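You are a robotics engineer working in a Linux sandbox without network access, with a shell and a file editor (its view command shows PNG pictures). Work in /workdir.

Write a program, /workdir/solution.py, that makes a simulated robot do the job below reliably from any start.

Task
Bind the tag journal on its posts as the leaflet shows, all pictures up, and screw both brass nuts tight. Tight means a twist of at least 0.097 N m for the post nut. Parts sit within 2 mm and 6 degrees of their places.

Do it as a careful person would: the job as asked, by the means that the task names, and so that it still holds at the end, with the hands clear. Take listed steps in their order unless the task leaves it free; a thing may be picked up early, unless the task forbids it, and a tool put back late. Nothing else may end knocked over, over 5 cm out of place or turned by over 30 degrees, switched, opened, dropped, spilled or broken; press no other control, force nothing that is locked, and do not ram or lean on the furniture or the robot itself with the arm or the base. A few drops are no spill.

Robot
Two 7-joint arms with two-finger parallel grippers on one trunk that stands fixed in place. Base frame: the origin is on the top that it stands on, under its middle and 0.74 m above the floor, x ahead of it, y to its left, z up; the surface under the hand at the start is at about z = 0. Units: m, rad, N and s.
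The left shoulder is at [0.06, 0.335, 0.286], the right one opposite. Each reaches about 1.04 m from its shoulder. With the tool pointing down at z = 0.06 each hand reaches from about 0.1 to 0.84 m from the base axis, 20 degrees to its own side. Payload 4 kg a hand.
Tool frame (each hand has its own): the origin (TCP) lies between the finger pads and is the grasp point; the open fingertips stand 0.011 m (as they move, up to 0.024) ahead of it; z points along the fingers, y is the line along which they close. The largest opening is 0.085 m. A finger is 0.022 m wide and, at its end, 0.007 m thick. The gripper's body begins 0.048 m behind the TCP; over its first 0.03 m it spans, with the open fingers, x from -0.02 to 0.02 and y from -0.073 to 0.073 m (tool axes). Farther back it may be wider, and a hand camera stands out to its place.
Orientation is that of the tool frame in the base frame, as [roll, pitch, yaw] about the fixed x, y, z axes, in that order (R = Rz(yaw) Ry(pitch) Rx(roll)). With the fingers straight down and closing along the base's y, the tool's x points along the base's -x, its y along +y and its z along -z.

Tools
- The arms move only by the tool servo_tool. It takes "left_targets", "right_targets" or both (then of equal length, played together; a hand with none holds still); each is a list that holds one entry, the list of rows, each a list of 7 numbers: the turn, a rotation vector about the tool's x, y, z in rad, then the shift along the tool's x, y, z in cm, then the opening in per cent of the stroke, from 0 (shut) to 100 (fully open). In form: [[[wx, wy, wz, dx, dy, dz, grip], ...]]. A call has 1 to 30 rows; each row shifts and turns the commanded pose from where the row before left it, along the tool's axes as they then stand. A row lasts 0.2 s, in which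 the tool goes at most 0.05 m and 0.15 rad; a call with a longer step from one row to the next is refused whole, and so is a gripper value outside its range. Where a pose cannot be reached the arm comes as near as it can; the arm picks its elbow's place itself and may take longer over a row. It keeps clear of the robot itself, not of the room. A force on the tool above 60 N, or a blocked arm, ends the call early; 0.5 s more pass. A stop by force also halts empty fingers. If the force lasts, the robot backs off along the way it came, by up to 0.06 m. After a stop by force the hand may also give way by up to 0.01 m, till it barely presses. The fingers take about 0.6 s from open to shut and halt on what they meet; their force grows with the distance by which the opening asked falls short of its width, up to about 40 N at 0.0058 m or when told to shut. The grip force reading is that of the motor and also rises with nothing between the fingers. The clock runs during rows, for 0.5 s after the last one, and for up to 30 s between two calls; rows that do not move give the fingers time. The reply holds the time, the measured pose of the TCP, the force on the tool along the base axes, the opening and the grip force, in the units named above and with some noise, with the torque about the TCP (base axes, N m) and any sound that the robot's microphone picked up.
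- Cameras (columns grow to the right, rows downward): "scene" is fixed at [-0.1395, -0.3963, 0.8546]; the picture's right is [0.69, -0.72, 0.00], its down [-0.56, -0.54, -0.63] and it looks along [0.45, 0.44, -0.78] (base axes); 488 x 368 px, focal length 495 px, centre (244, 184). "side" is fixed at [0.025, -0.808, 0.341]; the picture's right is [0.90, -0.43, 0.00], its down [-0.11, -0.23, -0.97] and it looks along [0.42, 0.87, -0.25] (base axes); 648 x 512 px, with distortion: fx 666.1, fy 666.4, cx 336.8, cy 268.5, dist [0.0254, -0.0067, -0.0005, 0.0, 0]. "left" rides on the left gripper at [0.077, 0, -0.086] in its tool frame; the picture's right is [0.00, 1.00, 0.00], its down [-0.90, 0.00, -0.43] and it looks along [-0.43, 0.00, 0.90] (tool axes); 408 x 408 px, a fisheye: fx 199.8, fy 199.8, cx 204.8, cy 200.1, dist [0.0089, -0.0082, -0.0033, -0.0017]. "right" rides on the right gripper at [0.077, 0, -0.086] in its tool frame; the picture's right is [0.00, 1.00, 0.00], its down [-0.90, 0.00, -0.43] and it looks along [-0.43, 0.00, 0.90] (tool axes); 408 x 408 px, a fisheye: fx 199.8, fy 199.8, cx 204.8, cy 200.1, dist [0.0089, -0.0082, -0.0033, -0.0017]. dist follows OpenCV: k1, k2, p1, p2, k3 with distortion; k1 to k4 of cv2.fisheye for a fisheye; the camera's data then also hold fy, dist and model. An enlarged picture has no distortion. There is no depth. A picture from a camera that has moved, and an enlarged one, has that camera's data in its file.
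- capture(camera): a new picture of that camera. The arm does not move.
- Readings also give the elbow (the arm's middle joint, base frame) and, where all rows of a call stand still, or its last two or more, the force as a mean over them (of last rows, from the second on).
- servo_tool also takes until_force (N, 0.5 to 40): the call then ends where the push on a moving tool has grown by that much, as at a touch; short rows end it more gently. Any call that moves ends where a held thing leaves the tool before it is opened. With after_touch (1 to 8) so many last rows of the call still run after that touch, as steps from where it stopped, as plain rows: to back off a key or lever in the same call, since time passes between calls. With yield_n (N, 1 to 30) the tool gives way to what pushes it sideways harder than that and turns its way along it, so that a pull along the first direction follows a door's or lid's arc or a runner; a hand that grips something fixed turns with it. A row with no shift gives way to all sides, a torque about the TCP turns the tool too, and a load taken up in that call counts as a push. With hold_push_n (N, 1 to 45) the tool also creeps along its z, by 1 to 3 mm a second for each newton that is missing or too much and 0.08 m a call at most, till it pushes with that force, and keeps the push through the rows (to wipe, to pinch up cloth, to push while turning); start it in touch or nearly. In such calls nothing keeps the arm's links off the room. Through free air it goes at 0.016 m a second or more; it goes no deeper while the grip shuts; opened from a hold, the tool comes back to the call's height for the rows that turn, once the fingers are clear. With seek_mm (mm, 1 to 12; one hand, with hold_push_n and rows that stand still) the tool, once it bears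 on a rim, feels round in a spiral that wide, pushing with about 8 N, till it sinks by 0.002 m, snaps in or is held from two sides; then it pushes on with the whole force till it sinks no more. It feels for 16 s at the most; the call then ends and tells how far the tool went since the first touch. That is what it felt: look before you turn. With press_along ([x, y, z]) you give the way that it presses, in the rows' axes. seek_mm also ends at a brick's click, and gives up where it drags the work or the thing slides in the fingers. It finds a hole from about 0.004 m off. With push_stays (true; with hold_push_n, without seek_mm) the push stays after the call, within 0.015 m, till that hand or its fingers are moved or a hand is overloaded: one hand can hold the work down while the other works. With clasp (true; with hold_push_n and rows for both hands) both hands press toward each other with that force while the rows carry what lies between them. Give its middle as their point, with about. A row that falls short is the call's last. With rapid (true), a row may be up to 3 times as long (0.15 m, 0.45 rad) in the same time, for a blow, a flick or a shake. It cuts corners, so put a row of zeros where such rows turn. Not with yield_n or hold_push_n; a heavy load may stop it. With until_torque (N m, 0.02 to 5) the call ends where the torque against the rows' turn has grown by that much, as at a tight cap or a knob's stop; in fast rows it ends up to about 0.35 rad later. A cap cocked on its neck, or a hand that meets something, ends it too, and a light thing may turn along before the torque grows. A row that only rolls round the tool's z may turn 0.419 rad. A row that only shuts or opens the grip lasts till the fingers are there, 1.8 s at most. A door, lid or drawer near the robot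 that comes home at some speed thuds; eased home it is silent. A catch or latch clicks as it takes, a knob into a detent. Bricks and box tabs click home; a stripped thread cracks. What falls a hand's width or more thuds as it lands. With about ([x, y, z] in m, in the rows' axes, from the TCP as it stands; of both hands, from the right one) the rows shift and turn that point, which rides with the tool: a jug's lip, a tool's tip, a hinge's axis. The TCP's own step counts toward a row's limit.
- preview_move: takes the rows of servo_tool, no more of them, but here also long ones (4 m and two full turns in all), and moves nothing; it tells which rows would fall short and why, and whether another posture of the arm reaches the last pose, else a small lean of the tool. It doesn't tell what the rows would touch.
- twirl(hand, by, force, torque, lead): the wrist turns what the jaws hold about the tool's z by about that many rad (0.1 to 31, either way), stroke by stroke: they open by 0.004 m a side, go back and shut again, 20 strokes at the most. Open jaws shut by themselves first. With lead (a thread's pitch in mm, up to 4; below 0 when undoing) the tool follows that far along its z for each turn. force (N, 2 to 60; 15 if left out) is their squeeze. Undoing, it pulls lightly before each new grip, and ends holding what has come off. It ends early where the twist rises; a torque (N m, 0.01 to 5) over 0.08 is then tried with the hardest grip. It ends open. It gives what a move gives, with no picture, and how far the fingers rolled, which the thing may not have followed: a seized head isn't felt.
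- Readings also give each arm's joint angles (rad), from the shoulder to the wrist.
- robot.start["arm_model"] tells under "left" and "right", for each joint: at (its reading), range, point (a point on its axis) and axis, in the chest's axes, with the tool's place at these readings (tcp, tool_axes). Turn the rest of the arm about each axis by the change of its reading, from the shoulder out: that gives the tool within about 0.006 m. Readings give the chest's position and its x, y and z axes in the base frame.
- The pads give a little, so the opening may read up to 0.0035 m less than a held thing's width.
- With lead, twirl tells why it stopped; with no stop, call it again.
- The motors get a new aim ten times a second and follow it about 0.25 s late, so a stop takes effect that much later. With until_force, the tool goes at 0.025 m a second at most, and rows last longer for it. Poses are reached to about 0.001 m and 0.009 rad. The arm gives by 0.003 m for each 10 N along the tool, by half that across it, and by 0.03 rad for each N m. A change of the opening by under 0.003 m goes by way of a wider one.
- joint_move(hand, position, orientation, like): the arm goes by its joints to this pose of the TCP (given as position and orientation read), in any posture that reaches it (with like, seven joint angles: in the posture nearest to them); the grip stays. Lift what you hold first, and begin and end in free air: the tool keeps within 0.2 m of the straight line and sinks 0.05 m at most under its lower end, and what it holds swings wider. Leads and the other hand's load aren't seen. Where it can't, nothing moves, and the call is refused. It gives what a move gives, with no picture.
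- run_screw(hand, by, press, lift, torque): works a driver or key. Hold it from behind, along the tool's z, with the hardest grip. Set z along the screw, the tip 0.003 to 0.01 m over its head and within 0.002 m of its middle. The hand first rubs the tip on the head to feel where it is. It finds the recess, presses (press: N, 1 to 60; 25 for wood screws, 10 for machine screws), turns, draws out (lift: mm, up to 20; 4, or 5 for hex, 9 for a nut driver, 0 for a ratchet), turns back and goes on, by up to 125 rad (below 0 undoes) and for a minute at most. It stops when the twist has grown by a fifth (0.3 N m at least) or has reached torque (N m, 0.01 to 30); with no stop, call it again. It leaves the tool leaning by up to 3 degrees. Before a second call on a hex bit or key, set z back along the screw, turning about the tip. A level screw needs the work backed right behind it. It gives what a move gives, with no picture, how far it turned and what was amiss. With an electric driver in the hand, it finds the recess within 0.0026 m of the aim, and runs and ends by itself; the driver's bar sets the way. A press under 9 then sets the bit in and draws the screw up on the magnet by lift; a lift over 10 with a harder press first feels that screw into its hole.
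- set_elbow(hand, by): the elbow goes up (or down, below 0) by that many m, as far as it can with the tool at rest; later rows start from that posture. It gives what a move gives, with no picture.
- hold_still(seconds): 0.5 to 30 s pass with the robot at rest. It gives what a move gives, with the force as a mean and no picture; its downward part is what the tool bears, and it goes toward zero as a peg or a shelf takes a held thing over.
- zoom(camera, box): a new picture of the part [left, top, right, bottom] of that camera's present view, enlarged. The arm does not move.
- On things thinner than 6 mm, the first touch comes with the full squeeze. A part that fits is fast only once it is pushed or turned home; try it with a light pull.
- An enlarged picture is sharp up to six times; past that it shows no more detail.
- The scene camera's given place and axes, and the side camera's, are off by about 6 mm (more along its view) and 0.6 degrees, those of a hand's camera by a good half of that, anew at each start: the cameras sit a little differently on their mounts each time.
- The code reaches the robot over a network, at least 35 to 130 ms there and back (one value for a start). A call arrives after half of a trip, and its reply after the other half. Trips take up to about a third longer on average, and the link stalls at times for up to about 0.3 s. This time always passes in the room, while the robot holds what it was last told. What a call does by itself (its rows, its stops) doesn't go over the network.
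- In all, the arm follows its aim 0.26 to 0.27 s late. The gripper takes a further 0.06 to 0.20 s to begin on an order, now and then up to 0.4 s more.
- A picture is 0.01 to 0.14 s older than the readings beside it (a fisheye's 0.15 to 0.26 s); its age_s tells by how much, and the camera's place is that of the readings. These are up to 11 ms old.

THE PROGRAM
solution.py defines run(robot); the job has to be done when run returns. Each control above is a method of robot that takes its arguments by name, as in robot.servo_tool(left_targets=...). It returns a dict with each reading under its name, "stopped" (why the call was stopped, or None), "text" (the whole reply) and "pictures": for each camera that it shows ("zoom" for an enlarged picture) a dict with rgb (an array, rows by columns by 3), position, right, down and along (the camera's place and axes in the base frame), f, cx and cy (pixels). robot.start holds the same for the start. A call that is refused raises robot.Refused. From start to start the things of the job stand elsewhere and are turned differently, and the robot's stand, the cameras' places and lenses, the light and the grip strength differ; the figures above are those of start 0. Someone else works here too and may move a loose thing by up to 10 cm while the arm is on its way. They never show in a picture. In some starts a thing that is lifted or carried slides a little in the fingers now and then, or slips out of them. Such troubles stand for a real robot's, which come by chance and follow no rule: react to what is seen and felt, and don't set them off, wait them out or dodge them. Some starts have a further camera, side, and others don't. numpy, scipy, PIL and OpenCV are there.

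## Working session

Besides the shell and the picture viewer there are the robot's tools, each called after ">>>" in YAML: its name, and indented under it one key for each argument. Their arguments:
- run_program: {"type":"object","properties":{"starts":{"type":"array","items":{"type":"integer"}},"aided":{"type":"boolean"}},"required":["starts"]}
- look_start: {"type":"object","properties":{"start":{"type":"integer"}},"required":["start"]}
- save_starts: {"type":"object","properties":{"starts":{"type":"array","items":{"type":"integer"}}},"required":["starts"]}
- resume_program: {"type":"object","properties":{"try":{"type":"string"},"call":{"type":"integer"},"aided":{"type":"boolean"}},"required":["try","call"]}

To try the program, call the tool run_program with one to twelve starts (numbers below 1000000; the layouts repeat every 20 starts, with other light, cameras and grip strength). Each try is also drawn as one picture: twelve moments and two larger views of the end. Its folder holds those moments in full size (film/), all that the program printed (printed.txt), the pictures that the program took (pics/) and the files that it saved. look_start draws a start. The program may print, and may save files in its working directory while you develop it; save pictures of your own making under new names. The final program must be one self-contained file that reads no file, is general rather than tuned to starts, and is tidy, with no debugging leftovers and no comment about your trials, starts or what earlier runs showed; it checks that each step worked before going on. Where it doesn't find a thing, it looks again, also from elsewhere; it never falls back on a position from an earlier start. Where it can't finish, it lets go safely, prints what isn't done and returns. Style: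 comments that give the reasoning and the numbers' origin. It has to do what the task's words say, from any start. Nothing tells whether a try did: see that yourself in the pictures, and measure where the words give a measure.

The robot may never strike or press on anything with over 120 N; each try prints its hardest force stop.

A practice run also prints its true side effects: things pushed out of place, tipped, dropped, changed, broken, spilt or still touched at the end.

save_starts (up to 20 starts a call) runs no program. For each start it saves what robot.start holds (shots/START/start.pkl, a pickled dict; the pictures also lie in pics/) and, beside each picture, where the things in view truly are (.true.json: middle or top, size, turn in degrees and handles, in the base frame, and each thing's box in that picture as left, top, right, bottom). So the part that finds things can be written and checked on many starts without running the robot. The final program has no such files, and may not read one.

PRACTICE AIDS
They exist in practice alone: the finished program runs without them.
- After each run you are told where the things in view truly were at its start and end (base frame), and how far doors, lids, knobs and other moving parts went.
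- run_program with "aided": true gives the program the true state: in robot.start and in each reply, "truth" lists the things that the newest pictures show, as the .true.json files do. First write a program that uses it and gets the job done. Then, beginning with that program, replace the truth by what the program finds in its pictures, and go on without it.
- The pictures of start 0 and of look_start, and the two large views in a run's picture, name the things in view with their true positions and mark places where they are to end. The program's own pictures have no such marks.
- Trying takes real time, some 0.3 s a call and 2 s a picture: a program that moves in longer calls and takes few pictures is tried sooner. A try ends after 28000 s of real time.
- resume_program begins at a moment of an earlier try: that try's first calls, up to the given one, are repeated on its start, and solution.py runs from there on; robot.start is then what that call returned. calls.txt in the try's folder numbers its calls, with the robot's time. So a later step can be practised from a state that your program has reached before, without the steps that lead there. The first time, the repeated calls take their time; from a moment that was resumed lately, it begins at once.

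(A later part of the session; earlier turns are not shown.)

```bash
cd /workdir/dev; ls; ls src; wc -l src/*; cat src/a_head.py src/b_robot.py
```

```text
base.py
build.py
cam.py
col.py
colrows.pkl
dbg.py
edge0.py
lib.py
load.py
m1.png
m1.py
m2.png
m2.py
m3.py
mont.py
n1.py
n2.py
n3.py
n4.py
n5.py
nuttruth.py
o1.py
o10.py
o11.py
o12.py
o13.py
o14.py
o15.py
o16.py
o17.py
o18.py
o2.py
o3.py
o4.py
o5.py
o6.py
o7.py
o8.py
o9.py
off.py
restore.py
src
t_arm.py
t_dbg.py
t_jig.py
t_nutpics.py
t_nuts.py
t_screw.py
t_stack.py
t_survey.py
t_tw.py
v.py
v1.png
v2.png
a_head.py
b_robot.py
c_view.py
d_shape.py
e_nut.py
f_bench.py
g_stack.py
h_nuts.py
z_run.py
  103 src/a_head.py
  246 src/b_robot.py
  119 src/c_view.py
  292 src/d_shape.py
   71 src/e_nut.py
  198 src/f_bench.py
  153 src/g_stack.py
  210 src/h_nuts.py
   39 src/z_run.py
 1431 total
"""Bind the tag journal: stack its parts on the two posts and screw the cap nuts tight.

Everything is found with the two hand cameras. Each of them is first calibrated on the
back cover, because a hole leaves only 0.5 mm round its post. Every part is then looked
at before it is gripped, again in the fingers over the posts, and once more on the stack.
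Units are m, rad and N; a pose is a 4 x 4 matrix in the base frame.
"""
from dataclasses import dataclass, replace
from functools import partial

import cv2
import numpy as np
from scipy.ndimage import gaussian_filter1d
from scipy.optimize import least_squares
from scipy.spatial.transform import Rotation

MM = 0.001
UP = np.array([0.0, 0.0, 1.0])


class Trouble(Exception):
    """A step did not work; whoever catches this looks again and decides what follows."""


# ------------------------------------------------------------------------------ geometry

def frame(position=(0, 0, 0), axes=np.eye(3)):
    pose = np.eye(4)
    pose[:3, :3], pose[:3, 3] = axes, position
    return pose


def turn(axis, angle):
    return Rotation.from_euler(axis, angle).as_matrix()


def apply(pose, points):
    return np.asarray(points) @ pose[:3, :3].T + pose[:3, 3]


def inverse(pose):
    return frame(-pose[:3, :3].T @ pose[:3, 3], pose[:3, :3].T)


def shifted(pose, by):
    return frame(pose[:3, 3] + by, pose[:3, :3])


def nudged(pose, change):
    """The pose after a shift (first three numbers) and a turn, both along its own axes."""
    return pose @ frame(change[:3], Rotation.from_rotvec(change[3:6]).as_matrix())


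def turn_between(a, b):
    return Rotation.from_matrix(a[:3, :3].T @ b[:3, :3]).as_rotvec()


def distance(a, b):
    return float(np.linalg.norm(a[:3, 3] - b[:3, 3]))


def wrapped(angle):
    return (angle + np.pi) % (2 * np.pi) - np.pi


def yaw_of(pose):
    return float(np.arctan2(pose[1, 0], pose[0, 0]))


def tilt_of(pose):
    return float(np.arccos(np.clip(pose[2, 2], -1, 1)))


def levelled(pose):
    return frame(pose[:3, 3], turn("z", yaw_of(pose)))


def hand_axes(heading, lean=0.0):
    """Fingers down, camera toward the heading; a lean above 0 swings the camera upward."""
    return turn("z", heading) @ np.diag([1.0, -1.0, -1.0]) @ turn("y", lean)


def between(start, goal, share, spin=0.0):
    """The pose that share of the way from start to goal, turning by spin about the vertical."""
    rest = turn_between(frame(axes=turn("z", spin)) @ start, goal)
    return frame((1 - share) * start[:3, 3] + share * goal[:3, 3],
                 turn("z", share * spin) @ start[:3, :3]
                 @ Rotation.from_rotvec(share * rest).as_matrix())


def line(start, goal, step, spin=0.0):
    """Poses from start to goal, at most step and 0.13 rad apart. They begin and end slowly:
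    after a sudden stop the arm rests up to 3 mm off, after a gentle one under 1 mm."""
    angle = abs(spin) + np.linalg.norm(turn_between(frame(axes=turn("z", spin)) @ start, goal))
    count = int(np.pi / 2 * max(distance(start, goal) / step, angle / 0.13)) + 3
    return [between(start, goal, (1 - np.cos(np.pi * (k + 1) / count)) / 2, spin)
            for k in range(count)]


def box_distance(points, low, high):
    return np.linalg.norm(np.maximum(np.maximum(low - points, points - high), 0), axis=-1)


# ----------------------------------------------------------------------------- the robot

# Link lengths and the shoulder's place, from the arm model in robot.start.
SHOULDER = np.array([0.06, 0.335, 0.286])
UPPER_ARM, FOREARM, WRIST_TO_TCP = 0.421, 0.314, 0.3095
# The elbow's stop and the stretched arm keep the wrist 0.235 to 0.735 m from the shoulder.
REACH = (0.245, 0.715)
WRIST_BEND = 1.95            # joint 6 stops at 2.04
WRIST_ROLL = 2.55            # joint 7 stops at 3.05; the elbow's place is worth up to 0.5
STROKE = 0.085
FINGER_HALF_WIDTH = 0.011
CAMERA = frame([0.0768, 0.0, -0.086],
               turn("y", -0.4447) @ turn("z", np.pi / 2))    # in the tool frame, as given
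# Balls (x, y, z, radius in the tool frame) round knuckles, body, camera, boxes and wrist.
HAND_BALLS = np.array([
    [0, 0.05, -0.05, 0.023], [0, -0.05, -0.05, 0.023], [0, 0, -0.1, 0.04],
    [0.083, 0, -0.098, 0.025], [-0.05, 0, -0.095, 0.032], [0.06, 0.025, -0.155, 0.033],
    [0.06, -0.025, -0.155, 0.033], [0, 0, -0.16, 0.046], [0, 0, -0.21, 0.046],
    [0, 0, -0.26, 0.046], [0, 0, -0.31, 0.05]])
TRAVEL_HEIGHT = 0.118        # TCP height at which the fingertips clear a nut on its post


def finger_length(gap):
    """How far the fingertips stand ahead of the TCP: they swing on 57 mm links (fitted to
    touches on the table; it gives the stated 0.011 m when open and 0.024 m when shut)."""
    return float(np.sqrt(0.05715 ** 2 - (gap / 2 - 0.005) ** 2) - 0.0325)


def raised(pose):
    return shifted(pose, UP * max(TRAVEL_HEIGHT - pose[2, 3], 0))


class Arm:
    """One arm: moves in absolute poses, its readings, and pictures from its camera."""

    def __init__(self, robot, name):
        self.robot, self.name = robot, name
        self.side = 1 if name == "left" else -1
        self.shoulder = SHOULDER * [1, self.side, 1]
        self.lens = robot.start["pictures"][name]
        self.mount = np.zeros(6)     # how the camera truly sits, against its given place
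        self.jig = None              # the posts as this arm's own readings place them
        self.lane = (0.2, 0.38)      # the range of x that is free for going sideways
        self.parked = False
        self.picked_at = None        # where the thing in the fingers was taken from
        self.opening = 100.0
        self.gap = STROKE
        first = View(self.lens, self)
        self.white = table_colour(first)
        # TCP readings and camera places differ by a fixed half millimetre or so; all
        # poses here are in the camera's terms.
        self.offset = robot.start[name + "_position"] - first.tool[:3, 3]
        self.read(robot.start)
        self.aim = self.pose.copy()  # the commanded pose, from which the next row starts

    def read(self, reply):
        axes = Rotation.from_euler("xyz", reply[self.name + "_orientation"]).as_matrix()
        self.pose = frame(reply[self.name + "_position"] - self.offset, axes)
        self.gap = reply[self.name + "_finger_gap"]
        self.joints = reply[self.name + "_joint angles"]
        self.force = np.array(reply.get(self.name + "_mean force", reply[self.name + "_force"]))
        return reply

    def posture(self, pose):
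        """The wrist's place, bend and roll at a pose, with the elbow upward."""
        wrist = pose[:3, 3] - WRIST_TO_TCP * pose[:3, 2]
        span = np.linalg.norm(wrist - self.shoulder)
        out = (wrist - self.shoulder) / span
        rise = UP - out * out[2]
        ahead = (UPPER_ARM ** 2 - FOREARM ** 2 + span ** 2) / (2 * span)
        height = np.sqrt(max(UPPER_ARM ** 2 - ahead ** 2, 0))
        elbow = self.shoulder + out * ahead + rise / np.linalg.norm(rise) * height
        bend = np.arccos(np.clip(pose[:3, 2] @ (wrist - elbow) / FOREARM, -1, 1))
        across = pose[:3, :3].T @ np.cross(UP, out)
        return wrist, bend, -np.arctan2(across[0], -across[1])

    def reaches(self, pose):
        wrist, bend, roll = self.posture(pose)
        return (REACH[0] < np.linalg.norm(wrist - self.shoulder) < REACH[1]
                and bend < WRIST_BEND and abs(roll) < WRIST_ROLL)

    def within_reach(self, pose):
        """The pose, pushed outward if it lies too near the shoulder for the elbow's stop."""
        out = self.posture(pose)[0] - self.shoulder
        lack = np.sqrt(max(REACH[0] ** 2 - out[2] ** 2, 0)) / np.hypot(*out[:2]) - 1
        return shifted(pose, out * [1, 1, 0] * max(lack, 0))

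    def follow(self, path, **options):
        """Run through the poses, a row each. Returns why the arm stopped early, or None."""
        rows = [[*map(float, turn_between(a, b)), *map(float, (inverse(a) @ b)[:3, 3] * 100),
                 self.opening] for a, b in zip([self.aim] + path, path)]
        self.parked = False
        for first in range(0, len(rows), 30):
            targets = {self.name + "_targets": [rows[first:first + 30]]}
            stopped = self.read(self.robot.servo_tool(**targets, **options))["stopped"]
            if stopped:
                self.take_up_aim(path[-1])
                return stopped
        self.aim = path[-1].copy()
        return None

    def take_up_aim(self, goal):
        """After a stop the commanded pose lies on the way, as far along as the tool got."""
        way = (goal - self.aim)[:3, 3] / max(distance(goal, self.aim), 1e-9)
        on_line = shifted(self.aim, way * (way @ (self.pose - self.aim)[:3, 3]))
        self.aim = on_line if self.is_at(on_line) else self.pose.copy()

    def is_at(self, pose):
        return (distance(self.pose, pose) < 2.5 * MM
                and np.linalg.norm(turn_between(self.pose, pose)) < 0.02)

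    def arrive(self, path):
        """Follow a path through free air and rest, so that a picture, which is 0.2 s old,
        agrees with the camera's place."""
        goal = path[-1]
        for _ in range(3):
            stopped = self.follow(path + [goal] * 3)
            if stopped:
                raise Trouble(f"the {self.name} arm stopped: {stopped}")
            if self.is_at(goal):
                # The commanded pose cannot be read, and the joints move in steps worth up
                # to 1 mm, so each rest corrects only a share of the estimate.
                self.aim = between(self.aim, self.pose, 0.25)
                return
            self.aim = self.pose.copy()
            path = line(self.aim, goal, 0.01)
        raise Trouble(f"the {self.name} arm fell short of its goal")

    def move(self, goal, step=0.015):
        self.arrive(line(self.aim, goal, step))

    def feel(self, goal, force, step=2 * MM):
        """Go straight toward a pose until a touch; returns why it stopped early, or None."""
        count = int(distance(self.aim, goal) / step) + 1
        return self.follow([between(self.aim, goal, (k + 1) / count) for k in range(count)],
                           until_force=force)

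    def wiggle(self, sway):
        """Sway to and fro three times while bearing down with some 1 to 4 N."""
        self.follow([shifted(self.aim, sway * np.sin(k * np.pi / 4) - UP * (0.5 + k / 20) * MM)
                     for k in range(1, 25)])

    def turn_on(self, axis, angle):
        """Turn what the fingers hold clockwise about an upright axis, bearing down with 3 N."""
        stopped = self.follow([frame(axis, turn("z", -part_way)) @ frame(-axis) @ self.aim
                               for part_way in np.linspace(0, angle, 30)], hold_push_n=3)
        self.aim = self.pose.copy()      # the tool has crept by an unknown amount
        if stopped:
            raise Trouble(f"the {self.name} arm stopped: {stopped}")

    def twirl(self, by, torque, pitch):
        """Screw a thing on stroke by stroke; tells whether its twist rose to that torque."""
        reply = self.read(self.robot.twirl(hand=self.name, by=by, torque=torque, lead=pitch / MM))
        self.aim, self.opening = self.pose.copy(), self.gap / STROKE * 100
        return "rose to the torque" in (reply["stopped"] or "")

    def travel(self, goal):
        """Go up, into the free lane, along it, out and down to a pose, turning in the lane
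        the way that the wrist has room for."""
        def in_lane(pose):
            return shifted(raised(pose), [np.clip(pose[0, 3], *self.lane) - pose[0, 3], 0, 0])

        spin = wrapped(np.arctan2(goal[1, 1], goal[0, 1])
                       - np.arctan2(self.aim[1, 1], self.aim[0, 1]))
        ways = [[self.within_reach(pose) for pose in line(in_lane(self.aim), in_lane(goal), 0.04, angle)]
                for angle in (spin, spin - np.copysign(2 * np.pi, spin))]
        along = min(ways, key=self.roll_needed)
        if distance(self.aim, shifted(goal, UP * (self.aim - goal)[2, 3])) < 0.04 and abs(spin) < 0.3:
            along = []      # nearly straight above or below: no need for the lane
        stops = [self.aim, raised(self.aim)] + along + [raised(goal), goal]
        path = []
        for a, b in zip(stops, stops[1:]):
            if distance(a, b) > 0.1 * MM or np.linalg.norm(turn_between(a, b)) > 0.001:
                short = distance(a, b) < 0.045 and np.linalg.norm(turn_between(a, b)) < 0.14
                path += [b] if short and any(b is pose for pose in along[1:]) else line(a, b, 0.03)
        self.arrive(path + [goal])

    def roll_needed(self, path):
        rolls = np.unwrap([self.posture(pose)[2] for pose in [self.aim] + path])
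        turns = round((self.side * self.joints[6] - rolls[0]) / (2 * np.pi))
        return abs(rolls[-1] + 2 * np.pi * turns)

    def park(self):
        """Wait high up and to the side. There, well above everything, a move by the joints
        also brings the elbow back on top, from which it strays as the arm works."""
        if self.parked:
            return
        goal = frame([0.38, 0.48 * self.side, 0.34], hand_axes(0.0))
        self.travel(goal)
        if abs(self.joints[2]) > 0.4 or self.joints[1] < 0:
            self.read(self.robot.joint_move(
                hand=self.name, position=list(map(float, goal[:3, 3] + self.offset)),
                orientation=[np.pi, 0.0, 0.0], like=[-0.43, 0.15, 0.0, 1.5, 0.0, 1.5, 0.43]))
            self.aim = goal
        self.parked = True

    def set_gap(self, gap):
        self.opening = float(np.clip(gap / STROKE * 100, 0, 100))
        self.follow([self.aim] * 3)

    def holds(self, width):
        """The pads give, so the opening reads up to 3.5 mm less than a held thing's width."""
        return width - 4.5 * MM < self.gap < width + 1.5 * MM

    def pick_up(self, goal, width):
        """Feel down to a grip pose and shut the fingers on something of this width."""
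        growth = finger_length(width) - finger_length(self.gap)    # fingers lengthen as they shut
        self.move(shifted(goal, UP * 0.012), 0.025)
        if self.feel(shifted(goal, goal[:3, 2] * growth), 3):
            goal = shifted(self.aim, -goal[:3, 2] * growth)        # they are to brush the surface
        self.follow([goal] * 2)
        self.set_gap(0)
        if not self.holds(width):
            self.set_gap(max(width, self.gap) + 0.012)
            raise Trouble("the fingers missed")
        self.picked_at = goal

    def release(self):
        self.set_gap(self.gap + 0.010)
        self.picked_at = None
        self.move(raised(self.aim))

    def put_down(self, goal):
        """Feel down near a pose and let go; returns the tool's pose at the touch."""
        self.travel(shifted(goal, UP * 0.015))
        self.feel(shifted(goal, -UP * 0.02), 3)
        touch = self.pose.copy()
        self.release()
        return touch

    def zoom(self, points):
        """An enlarged picture that just holds these points."""
        height, width = self.lens["rgb"].shape[:2]
        camera = nudged(self.pose @ CAMERA, self.mount)
        pixels = to_pixels(self.lens, apply(inverse(camera), points))
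        low, high = pixels.min(axis=0), pixels.max(axis=0)
        half = np.maximum((high - low) / 2, width / 12)     # past six times it shows no more
        box = np.clip(np.r_[(low + high) / 2 - half, (low + high) / 2 + half],
                      [0, 0, 20, 20], [width - 20, height - 20, width, height])
        reply = self.robot.zoom(camera=self.name, box=[int(round(v)) for v in box])
        return View(reply["pictures"]["zoom"], self)

    def look_at(self, part, pose, margin):
        return self.zoom(apply(pose, part.corners(margin)))
```

```bash
cd /workdir/dev; cat src/h_nuts.py src/z_run.py; cat t_nuts.py; cat dbg.py
```

```text
# ------------------------------------------------------------------------------ the nuts

PITCH = 0.0008                   # the posts carry an M5 thread
TIGHT, FIRM = 0.11, 0.135        # N m: the asked 0.097 and a margin; a last turn tries for more
NUT_GAP = NUT_WIDTH + 0.012      # the fingers' opening on the way to a nut
HEADINGS = np.arange(-np.pi, np.pi, np.pi / 6)
# The hand can lean this far to either side before the camera or the body meets the table.
# That is 81 degrees in all, and a nut falls the rest of a quarter turn by itself.
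TIPPING_LEANS = (-0.62, 0.8)
FIRST_TURN = 3.6                 # rad: what the wrist can give in one stroke, with room to spare


def at_nut(place, heading, lean=0.0):
    """The tool's pose for a grip on a nut. Upright, the fingertips reach 2 mm past its middle;
    leaning, only to it, so that their lower corner clears the table."""
    axes = hand_axes(heading, lean)
    tip = place + UP * np.clip(FINGER_HALF_WIDTH * abs(np.sin(lean)) - 5 * MM, -2 * MM, 0)
    return frame(tip - axes[:, 2] * finger_length(NUT_WIDTH), axes)


def strain(bench, arm, pose):
    """How awkward it is for an arm to come down to this pose; inf if it cannot."""
    if not (arm.reaches(pose) and arm.reaches(raised(pose))):
        return np.inf
    room = min(bench.clearance(pose, NUT_GAP), bench.clearance(raised(pose), NUT_GAP))
    return np.inf if room < 0 else (0.03 * abs(arm.posture(pose)[2]) + 10 * max(0.03 - room, 0)
                                    + 0.3 * np.linalg.norm(pose[:3, 3] - arm.shoulder))


def post_tip(arm, side):
    return apply(arm.jig, [0, side * POST_SPACING / 2, POST_HEIGHT])


def reaches_posts(arm):
    return all(any(arm.reaches(at_nut(post_tip(arm, side) + UP * 0.03, heading)) for heading in HEADINGS)
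               for side in (1, -1))


def nut_grips(bench, place, arms, headings=HEADINGS, leans=np.arange(-6, 7) / 10):
    """(cost, arm, heading, lean) for each way to grip a nut, best first. Best of all is a grip
    that serves to screw it on: upright, and by an arm that reaches the posts."""
    options = []
    for arm in arms:
        for lean in leans:
            extra = abs(lean) + (lean != 0 or not reaches_posts(arm))
            options += [(strain(bench, arm, at_nut(place, heading, lean)) + extra, arm, heading, lean)
                        for heading in headings]
    return sorted((option for option in options if option[0] < np.inf), key=lambda option: option[0])


def look_at_nut(bench, arm, guess, grip):
    """Two close looks from above a grip pose; gives what locate_nut gives."""
    bench.use(arm).opening = NUT_GAP / STROKE * 100
    arm.travel(bench.beside(arm, raised(grip)))
    around = guess + circle(0.035, 8)[:, :3]
    first = arm.zoom(around)
    arm.move(raised(grip), 0.025)
    return locate_nut([first, arm.zoom(around)], guess)


def find_nut(bench, guesses):
    """Go over to each of these places until close looks show a loose nut."""
    for guess in guesses:
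        for _, arm, heading, lean in nut_grips(bench, guess, bench.arms)[:1]:
            bench.emptied.append(guess)
            found = look_at_nut(bench, arm, guess, at_nut(guess, heading, lean))
            if found and all(np.linalg.norm(found[0][:3, 3] - post_tip(arm, side)) > 0.01
                             for side in (1, -1)):
                return (arm, *found)
    raise Trouble("no loose nut was found")


def work_place(bench, arm, leans):
    """The best free place and heading at which an arm can hold a nut at all these leans, and
    from which the nut can then be taken to the posts; None if there is none."""
    options = []
    for place in bench.free_places() + UP * NUT_WIDTH / 2:
        for heading in HEADINGS:
            if all(arm.reaches(at_nut(place, heading, lean)) for lean in leans):
                cost = sum(strain(bench, arm, at_nut(place, heading, lean)) for lean in leans)
                options.append((cost, place, heading))
    takers = [other for other in bench.arms if reaches_posts(other)]
    for cost, place, heading in sorted(options, key=lambda option: option[0]):
        if cost < np.inf and nut_grips(bench, place, takers, leans=[0]):
            return place, heading
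    return None


def move_nut(bench, nut, quarters):
    """Carry a nut to a free place and tip it there by so many quarter turns; returns its place."""
    # A nut on its side is gripped across its axis, which then tips along with the hand.
    along = np.arctan2(nut[1, 2], nut[0, 2])
    for arm in sorted(bench.arms, key=lambda arm: arm.parked):
        options = nut_grips(bench, nut[:3, 3], [arm], (along, along + np.pi) if quarters == 1 else HEADINGS)
        goal = options and work_place(bench, arm, (0, options[0][3], *TIPPING_LEANS * (quarters > 0)))
        if goal:
            break
    else:
        raise Trouble("a nut lies out of reach")
    (place, heading), (_, _, from_heading, lean) = goal, options[0]
    bench.use(arm).opening = NUT_GAP / STROKE * 100
    arm.travel(raised(at_nut(nut[:3, 3], from_heading, lean)))
    arm.pick_up(at_nut(nut[:3, 3], from_heading, lean), NUT_WIDTH)
    held = apply(inverse(arm.pose), nut[:3, 3]) * [1, 0, 1]
    arm.travel(raised(at_nut(place, heading)))
    place = apply(arm.put_down(at_nut(place + UP * BOARD_TOP, heading, lean)), held)
    for _ in range(quarters):
        before, after = (at_nut(place, heading, lean) for lean in TIPPING_LEANS)
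        arm.opening = NUT_GAP / STROKE * 100
        arm.move(raised(before))
        arm.pick_up(before, NUT_WIDTH)
        arm.move(shifted(before, UP * 0.02))
        arm.move(shifted(after, UP * 0.02))
        arm.feel(shifted(after, -UP * 5 * MM), 2)
        arm.release()
    arm.move(raised(at_nut(place, heading)))
    return place


def fetch_nut(bench):
    """Pick up a nut with its dome up; returns the arm and the nut's place in its tool frame."""
    # The jig has brass of its own, so sightings there are tried last.
    low, high = JIG.corners(0.005)[[1, -2]] + [-UP, UP]
    guesses = sorted((pose[:3, 3] for _, pose in bench.sightings(NUT, [0.0])
                      if bench.room(pose[None, :3, 3])[0] > 0),
                     key=lambda place: box_distance(apply(inverse(bench.jig), place), low, high) == 0)[:8]
    for _ in range(4):
        arm, nut, quarters = find_nut(bench, guesses)
        options = nut_grips(bench, nut[:3, 3], [arm], leans=[0])
        if quarters == 0 and options and reaches_posts(arm):
            grip = at_nut(nut[:3, 3], options[0][2])
            arm.travel(raised(grip))
            arm.pick_up(grip, NUT_WIDTH)
            return arm, apply(inverse(arm.pose), nut[:3, 3]) * [1, 0, 1]    # the fingers centre it
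        guesses = [move_nut(bench, nut, quarters)]
    raise Trouble("a nut could not be stood upright")


def over_post(arm, side, roll):
    """The heading at which an arm stands over a post with its wrist rolled about so far."""
    return min(HEADINGS, key=lambda heading: abs(arm.posture(at_nut(post_tip(arm, side), heading))[2] - roll))


def start_nut(bench, arm, held, side):
    """Set the nut in the fingers on a post and give it its first half turn."""
    axes = hand_axes(over_post(arm, side, -FIRST_TURN / 2))

    def foot_at(height):
        return frame(post_tip(arm, side) + UP * (height + NUT_WALL / 2) - axes @ held, axes)

    arm.travel(foot_at(0.014))
    bench.check_jig(arm)
    expected = apply(arm.pose, held)
    view = arm.zoom(expected + circle(0.015, 8)[:, :3])
    nut, agreement = fit_nut([view], frame(expected), [MM] * 3 + [1e-4] * 3)
    if agreement < 0.5 or not arm.holds(NUT_WIDTH):
        raise Trouble("the nut is not seen upright in the fingers")
    held = apply(inverse(arm.pose), nut[:3, 3]) * [1, 0, 1]
    arm.move(foot_at(0.005))
    # The bore takes in the post's tip by 2 mm before the thread meets it.
    for attempt in range(6):
        touched = arm.feel(shifted(arm.aim, UP * (foot_at(-0.004) - arm.aim)[2, 3]), 2, MM)
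        if not touched or not arm.holds(NUT_WIDTH):
            break
        if (arm.pose - foot_at(0))[2, 3] < -0.7 * MM or attempt == 5:
            arm.turn_on(apply(arm.pose, held), FIRST_TURN)
            arm.release()
            return
        arm.wiggle(turn("z", 1.2 * attempt) @ [(1.5 + attempt / 4) * MM, 0, 0])
    raise Trouble("the nut did not go on its post")


def nut_on_post(bench, arm, side):
    """The place of the nut on this post, or None if the post has none."""
    tip = post_tip(arm, side)
    found = look_at_nut(bench, arm, tip + UP * 2 * MM, at_nut(tip, over_post(arm, side, 0.0)))
    if found and found[1] == 0 and np.linalg.norm((found[0][:3, 3] - tip)[:2]) < 4 * MM:
        return found[0][:3, 3]
    return None


def tighten_nut(bench, side, again=False):
    """Screw the nut on a post down till its twist rises, and see that it sits on the stack."""
    arm = bench.find_stack() if again else min(filter(reaches_posts, bench.arms), key=lambda arm: arm.parked)
    nut = nut_on_post(bench, arm, side)
    if nut is None:
        raise Trouble("a post has no nut")
    arm.move(at_nut(nut + UP * 0.012, over_post(arm, side, 0.0)))
    if arm.feel(at_nut(nut, over_post(arm, side, 0.0)), 3):
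        raise Trouble("the fingers did not get round the nut")
    # Six turns bring it down; a call gives five at most.
    tight = any(arm.twirl(by, TIGHT, PITCH) for by in (31, 20))
    if tight:
        arm.twirl(1.0, FIRM, PITCH)
    nut = nut_on_post(bench, arm, side)
    bench.follow_posts(arm)
    if nut is None or not tight or nut[2] - NUT_WALL / 2 > bench.top(arm)[2, 3] + 2 * MM:
        raise Trouble("a nut did not come down tight on the stack")


def fit_nut_to_post(bench, side, again):
    if not again or nut_on_post(bench, bench.find_stack(), side) is None:
        if again:
            bench.follow_posts(bench.arms[0])
        elif side == 1:
            bench.survey()       # the nuts are easier to tell with the coloured parts gone
        start_nut(bench, *fetch_nut(bench), side)
    tighten_nut(bench, side)


# ------------------------------------------------------------------------------- the job

ATTEMPTS = 6


def work_through(robot, bench, jobs):
    """Do the jobs in order, each with new looks after a trouble; returns those left undone."""
    for done, (name, job) in enumerate(jobs):
        for attempt in range(ATTEMPTS):
            try:
                if attempt:
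                    bench.let_go()
                    bench.survey(attempt)
                job(attempt > 0)
                break
            except (Trouble, robot.Refused) as trouble:
                print(f"Trouble ({name}): {trouble}")
        else:
            return [name for name, _ in jobs[done:]]
    return []


def run(robot):
    bench = Bench(robot)
    jobs = [("find the posts", bench.get_ready)]
    jobs += [(f"step {number}, the {part.name}", partial(stack_part, bench, part))
             for number, part in enumerate(STEPS, 2)]
    jobs += [("screw on the first nut", partial(fit_nut_to_post, bench, 1)),
             ("screw on the second nut", partial(fit_nut_to_post, bench, -1)),
             # The second nut presses the stack together a little more.
             ("tighten the first nut again", partial(tighten_nut, bench, 1))]
    undone = work_through(robot, bench, jobs)
    try:
        bench.let_go()
        for arm in bench.arms:
            arm.park()
    except (Trouble, robot.Refused) as trouble:
        print(f"The hands could not be taken clear: {trouble}")
    print("Not done: " + "; ".join(undone) if undone else "The journal is bound and both nuts are tight.")
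def run(robot):
    bench = Bench(robot)
    def put(side, again):
        start_nut(bench, *fetch_nut(bench), side)
        arm = min(bench.arms, key=lambda a: a.parked)
        print('  on post', nut_on_post(bench, arm, side), post_tip(arm, side))
    try:
        print(work_through(robot, bench, [('ready', bench.get_ready), ('n1', partial(put, 1)), ('n2', partial(put, -1))]))
    finally: dump(robot)
ATTEMPTS = 3
import pickle, time as _time
LOG = []
import builtins as _b
_dbg = open('debug.txt', 'w')
def print(*a):
    _b.print(*a, file=_dbg, flush=True)
    if not str(a[0]).startswith((' ', 'survey', 'calib', '--')): _b.print(str(' '.join(map(str, a)))[:160])
def r1(v, k=1e3): return np.round(np.asarray(v) * k, 1).tolist()
def pstr(p): return f"{r1(p[:3, 3])} rpy {r1(Rotation.from_matrix(p[:3, :3]).as_euler('xyz'), 57.3)}"
_follow = Arm.follow
def follow(self, path, **o):
    r = _follow(self, path, **o)
    if o or r or abs(self.force).max() > 2 or distance(self.pose, self.aim) > .002: print(f'    {self.name} {list(o.items())[:2]} stop={r and r.replace("stopped in row ", "").replace("the force on the tool changed by as much as was asked", "TOUCH").split("; the commanded")[0]} at {r1(self.pose[:3, 3])} aim-err {r1((self.pose - self.aim)[:3, 3])} goal {r1(path[-1][:3, 3])} F {self.force} gap {self.gap}')
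    return r
Arm.follow = follow
_set_gap = Arm.set_gap
def set_gap(self, g):
    _set_gap(self, g); print(f'    gap asked {g:.4f} got {self.gap} F {self.force} at {r1(self.pose[:3, 3])} aim-err {r1((self.pose - self.aim)[:3, 3])}')
Arm.set_gap = set_gap
def entry(kind, v, **k):
    LOG.append(dict(kind=kind, arm=v.arm.name, gap=v.gap, lens=v.lens, mount=v.arm.mount.copy(), white=v.arm.white, **k))
_fit_edges = fit_edges
def fit_edges(views, part, rough, guess, spread):
    pose, q = _fit_edges(views, part, rough, guess, spread)
    d = inverse(guess) @ pose
    print(f'  fit#{len(LOG)}+{len(views)} {views[0].arm.name} {part.name[:6]} q={q:.2f} {pstr(pose)} | d {pstr(d)}')
    for v in views: entry('locate', v, part=part.name, guess=guess, spread=spread, pose=pose, q=q)
    return pose, q
_locate = locate
def locate(views, part, guess, *spreads):
    n = len(LOG); pose = _locate(views, part, guess, *spreads)
    if n == len(LOG):
        print(f'  fit#{len(LOG)} {part.name} NO COLOUR at {pstr(guess)}')
        for v in views: entry('locate', v, part=part.name, guess=guess, spread=spreads[-1], pose=guess, q=0)
    return pose
_wiggle = Arm.wiggle
def wiggle(self, sway):
    _wiggle(self, sway); print(f'    wiggle {r1(sway)} -> {r1(self.pose[:3, 3])} F {self.force}')
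Arm.wiggle = wiggle
_calibrate = calibrate
def calibrate(arm, views, guess):
    q = _calibrate(arm, views, guess); print('calibrate', arm.name, len(views), round(q, 2), r1(arm.mount), pstr(arm.jig))
    for v in views: entry('calib', v, guess=guess, pose=arm.jig)
    return q
_survey = Bench.survey
def survey(self, *a):
    _survey(self, *a); print('survey', a, 'leaflet', None if self.leaflet is None else pstr(self.leaflet))
    for v in self.views: LOG.append(dict(kind='tile', arm=v.arm.name, gap=v.gap, lens=v.lens, mount=v.arm.mount.copy(), white=v.arm.white))
Bench.survey = survey
_fit_nut = fit_nut
def fit_nut(views, guess, spread):
    pose, q = _fit_nut(views, guess, spread)
    if len(views) == 1:
        print(f'  heldnut#{len(LOG)} q={q:.2f} {r1(pose[:3, 3])} d {r1((pose - guess)[:3, 3])}'); entry('nut', views[0], pose=pose, guess=guess[:3, 3], q=q)
    QS.append(round(float(q), 2)); return pose, q
QS = []
_locate_nut = locate_nut
def locate_nut(views, guess):
    QS.clear(); f = _locate_nut(views, guess)
    print(f'  nut#{len(LOG)} {views[0].arm.name} guess {r1(guess)} ->', f and (r1(f[0][:3, 3]), int(f[1]), r1(f[0][:3, 2], 1)), QS, f and [round(bore_contrast(v, f[0]), 2) for v in views])
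    for v in views: entry('nut', v, pose=f[0] if f else frame(guess), guess=guess, q=0)
    return f
_twirl = Arm.twirl
def twirl(self, by, torque, pitch):
    t = _twirl(self, by, torque, pitch); print(f'    twirl {by} {torque} -> {t} {r1(self.pose[:3, 3])}', self.last['text'].split('1.0]]')[-1].replace('\n', '|')[-150:]); return t
Arm.twirl = twirl
_read = Arm.read
def read(self, reply):
    self.last = reply
    extra = [l for l in reply.get('text', '').split('\n') if 'sound' in l or 'heard' in l or 'microphone' in l]
    if extra: print('    SOUND', extra, reply.get('time'))
    return _read(self, reply)
Arm.read = read
_pick_up = Arm.pick_up
def pick_up(self, goal, width):
    _pick_up(self, goal, width); print(f"    picked t={self.last['time']} grip force {self.last[self.name + '_finger_force']}")
Arm.pick_up = pick_up
_match_colour = match_colour
def match_colour(views, pattern, guess, spread, blur=MM):
    pose, score = _match_colour(views, pattern, guess, spread, blur)
    if pattern.colour == 'walnut':
        print(f'  jig#{len(LOG)} score {score:.2f} d {pstr(inverse(guess) @ pose)}')
        if score < .4 or distance(pose, guess) > .005: entry('jig', views[0], pose=pose, guess=guess)
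    return pose, score
_stack_part = stack_part
def stack_part(bench, part, again):
    print('--', part.name, again, bench.arms[0].last['time']); _stack_part(bench, part, again)
_work_place = work_place
def work_place(bench, arm, leans):
    t = _time.process_time(); g = _work_place(bench, arm, leans); print('  work place', arm.name, leans, g, round(_time.process_time() - t, 1)); return g
def dump(robot):
    pickle.dump((robot.start, LOG), open('log.pkl', 'wb'))
_run = run
def run(robot):
    try: _run(robot)
    finally: dump(robot)
```

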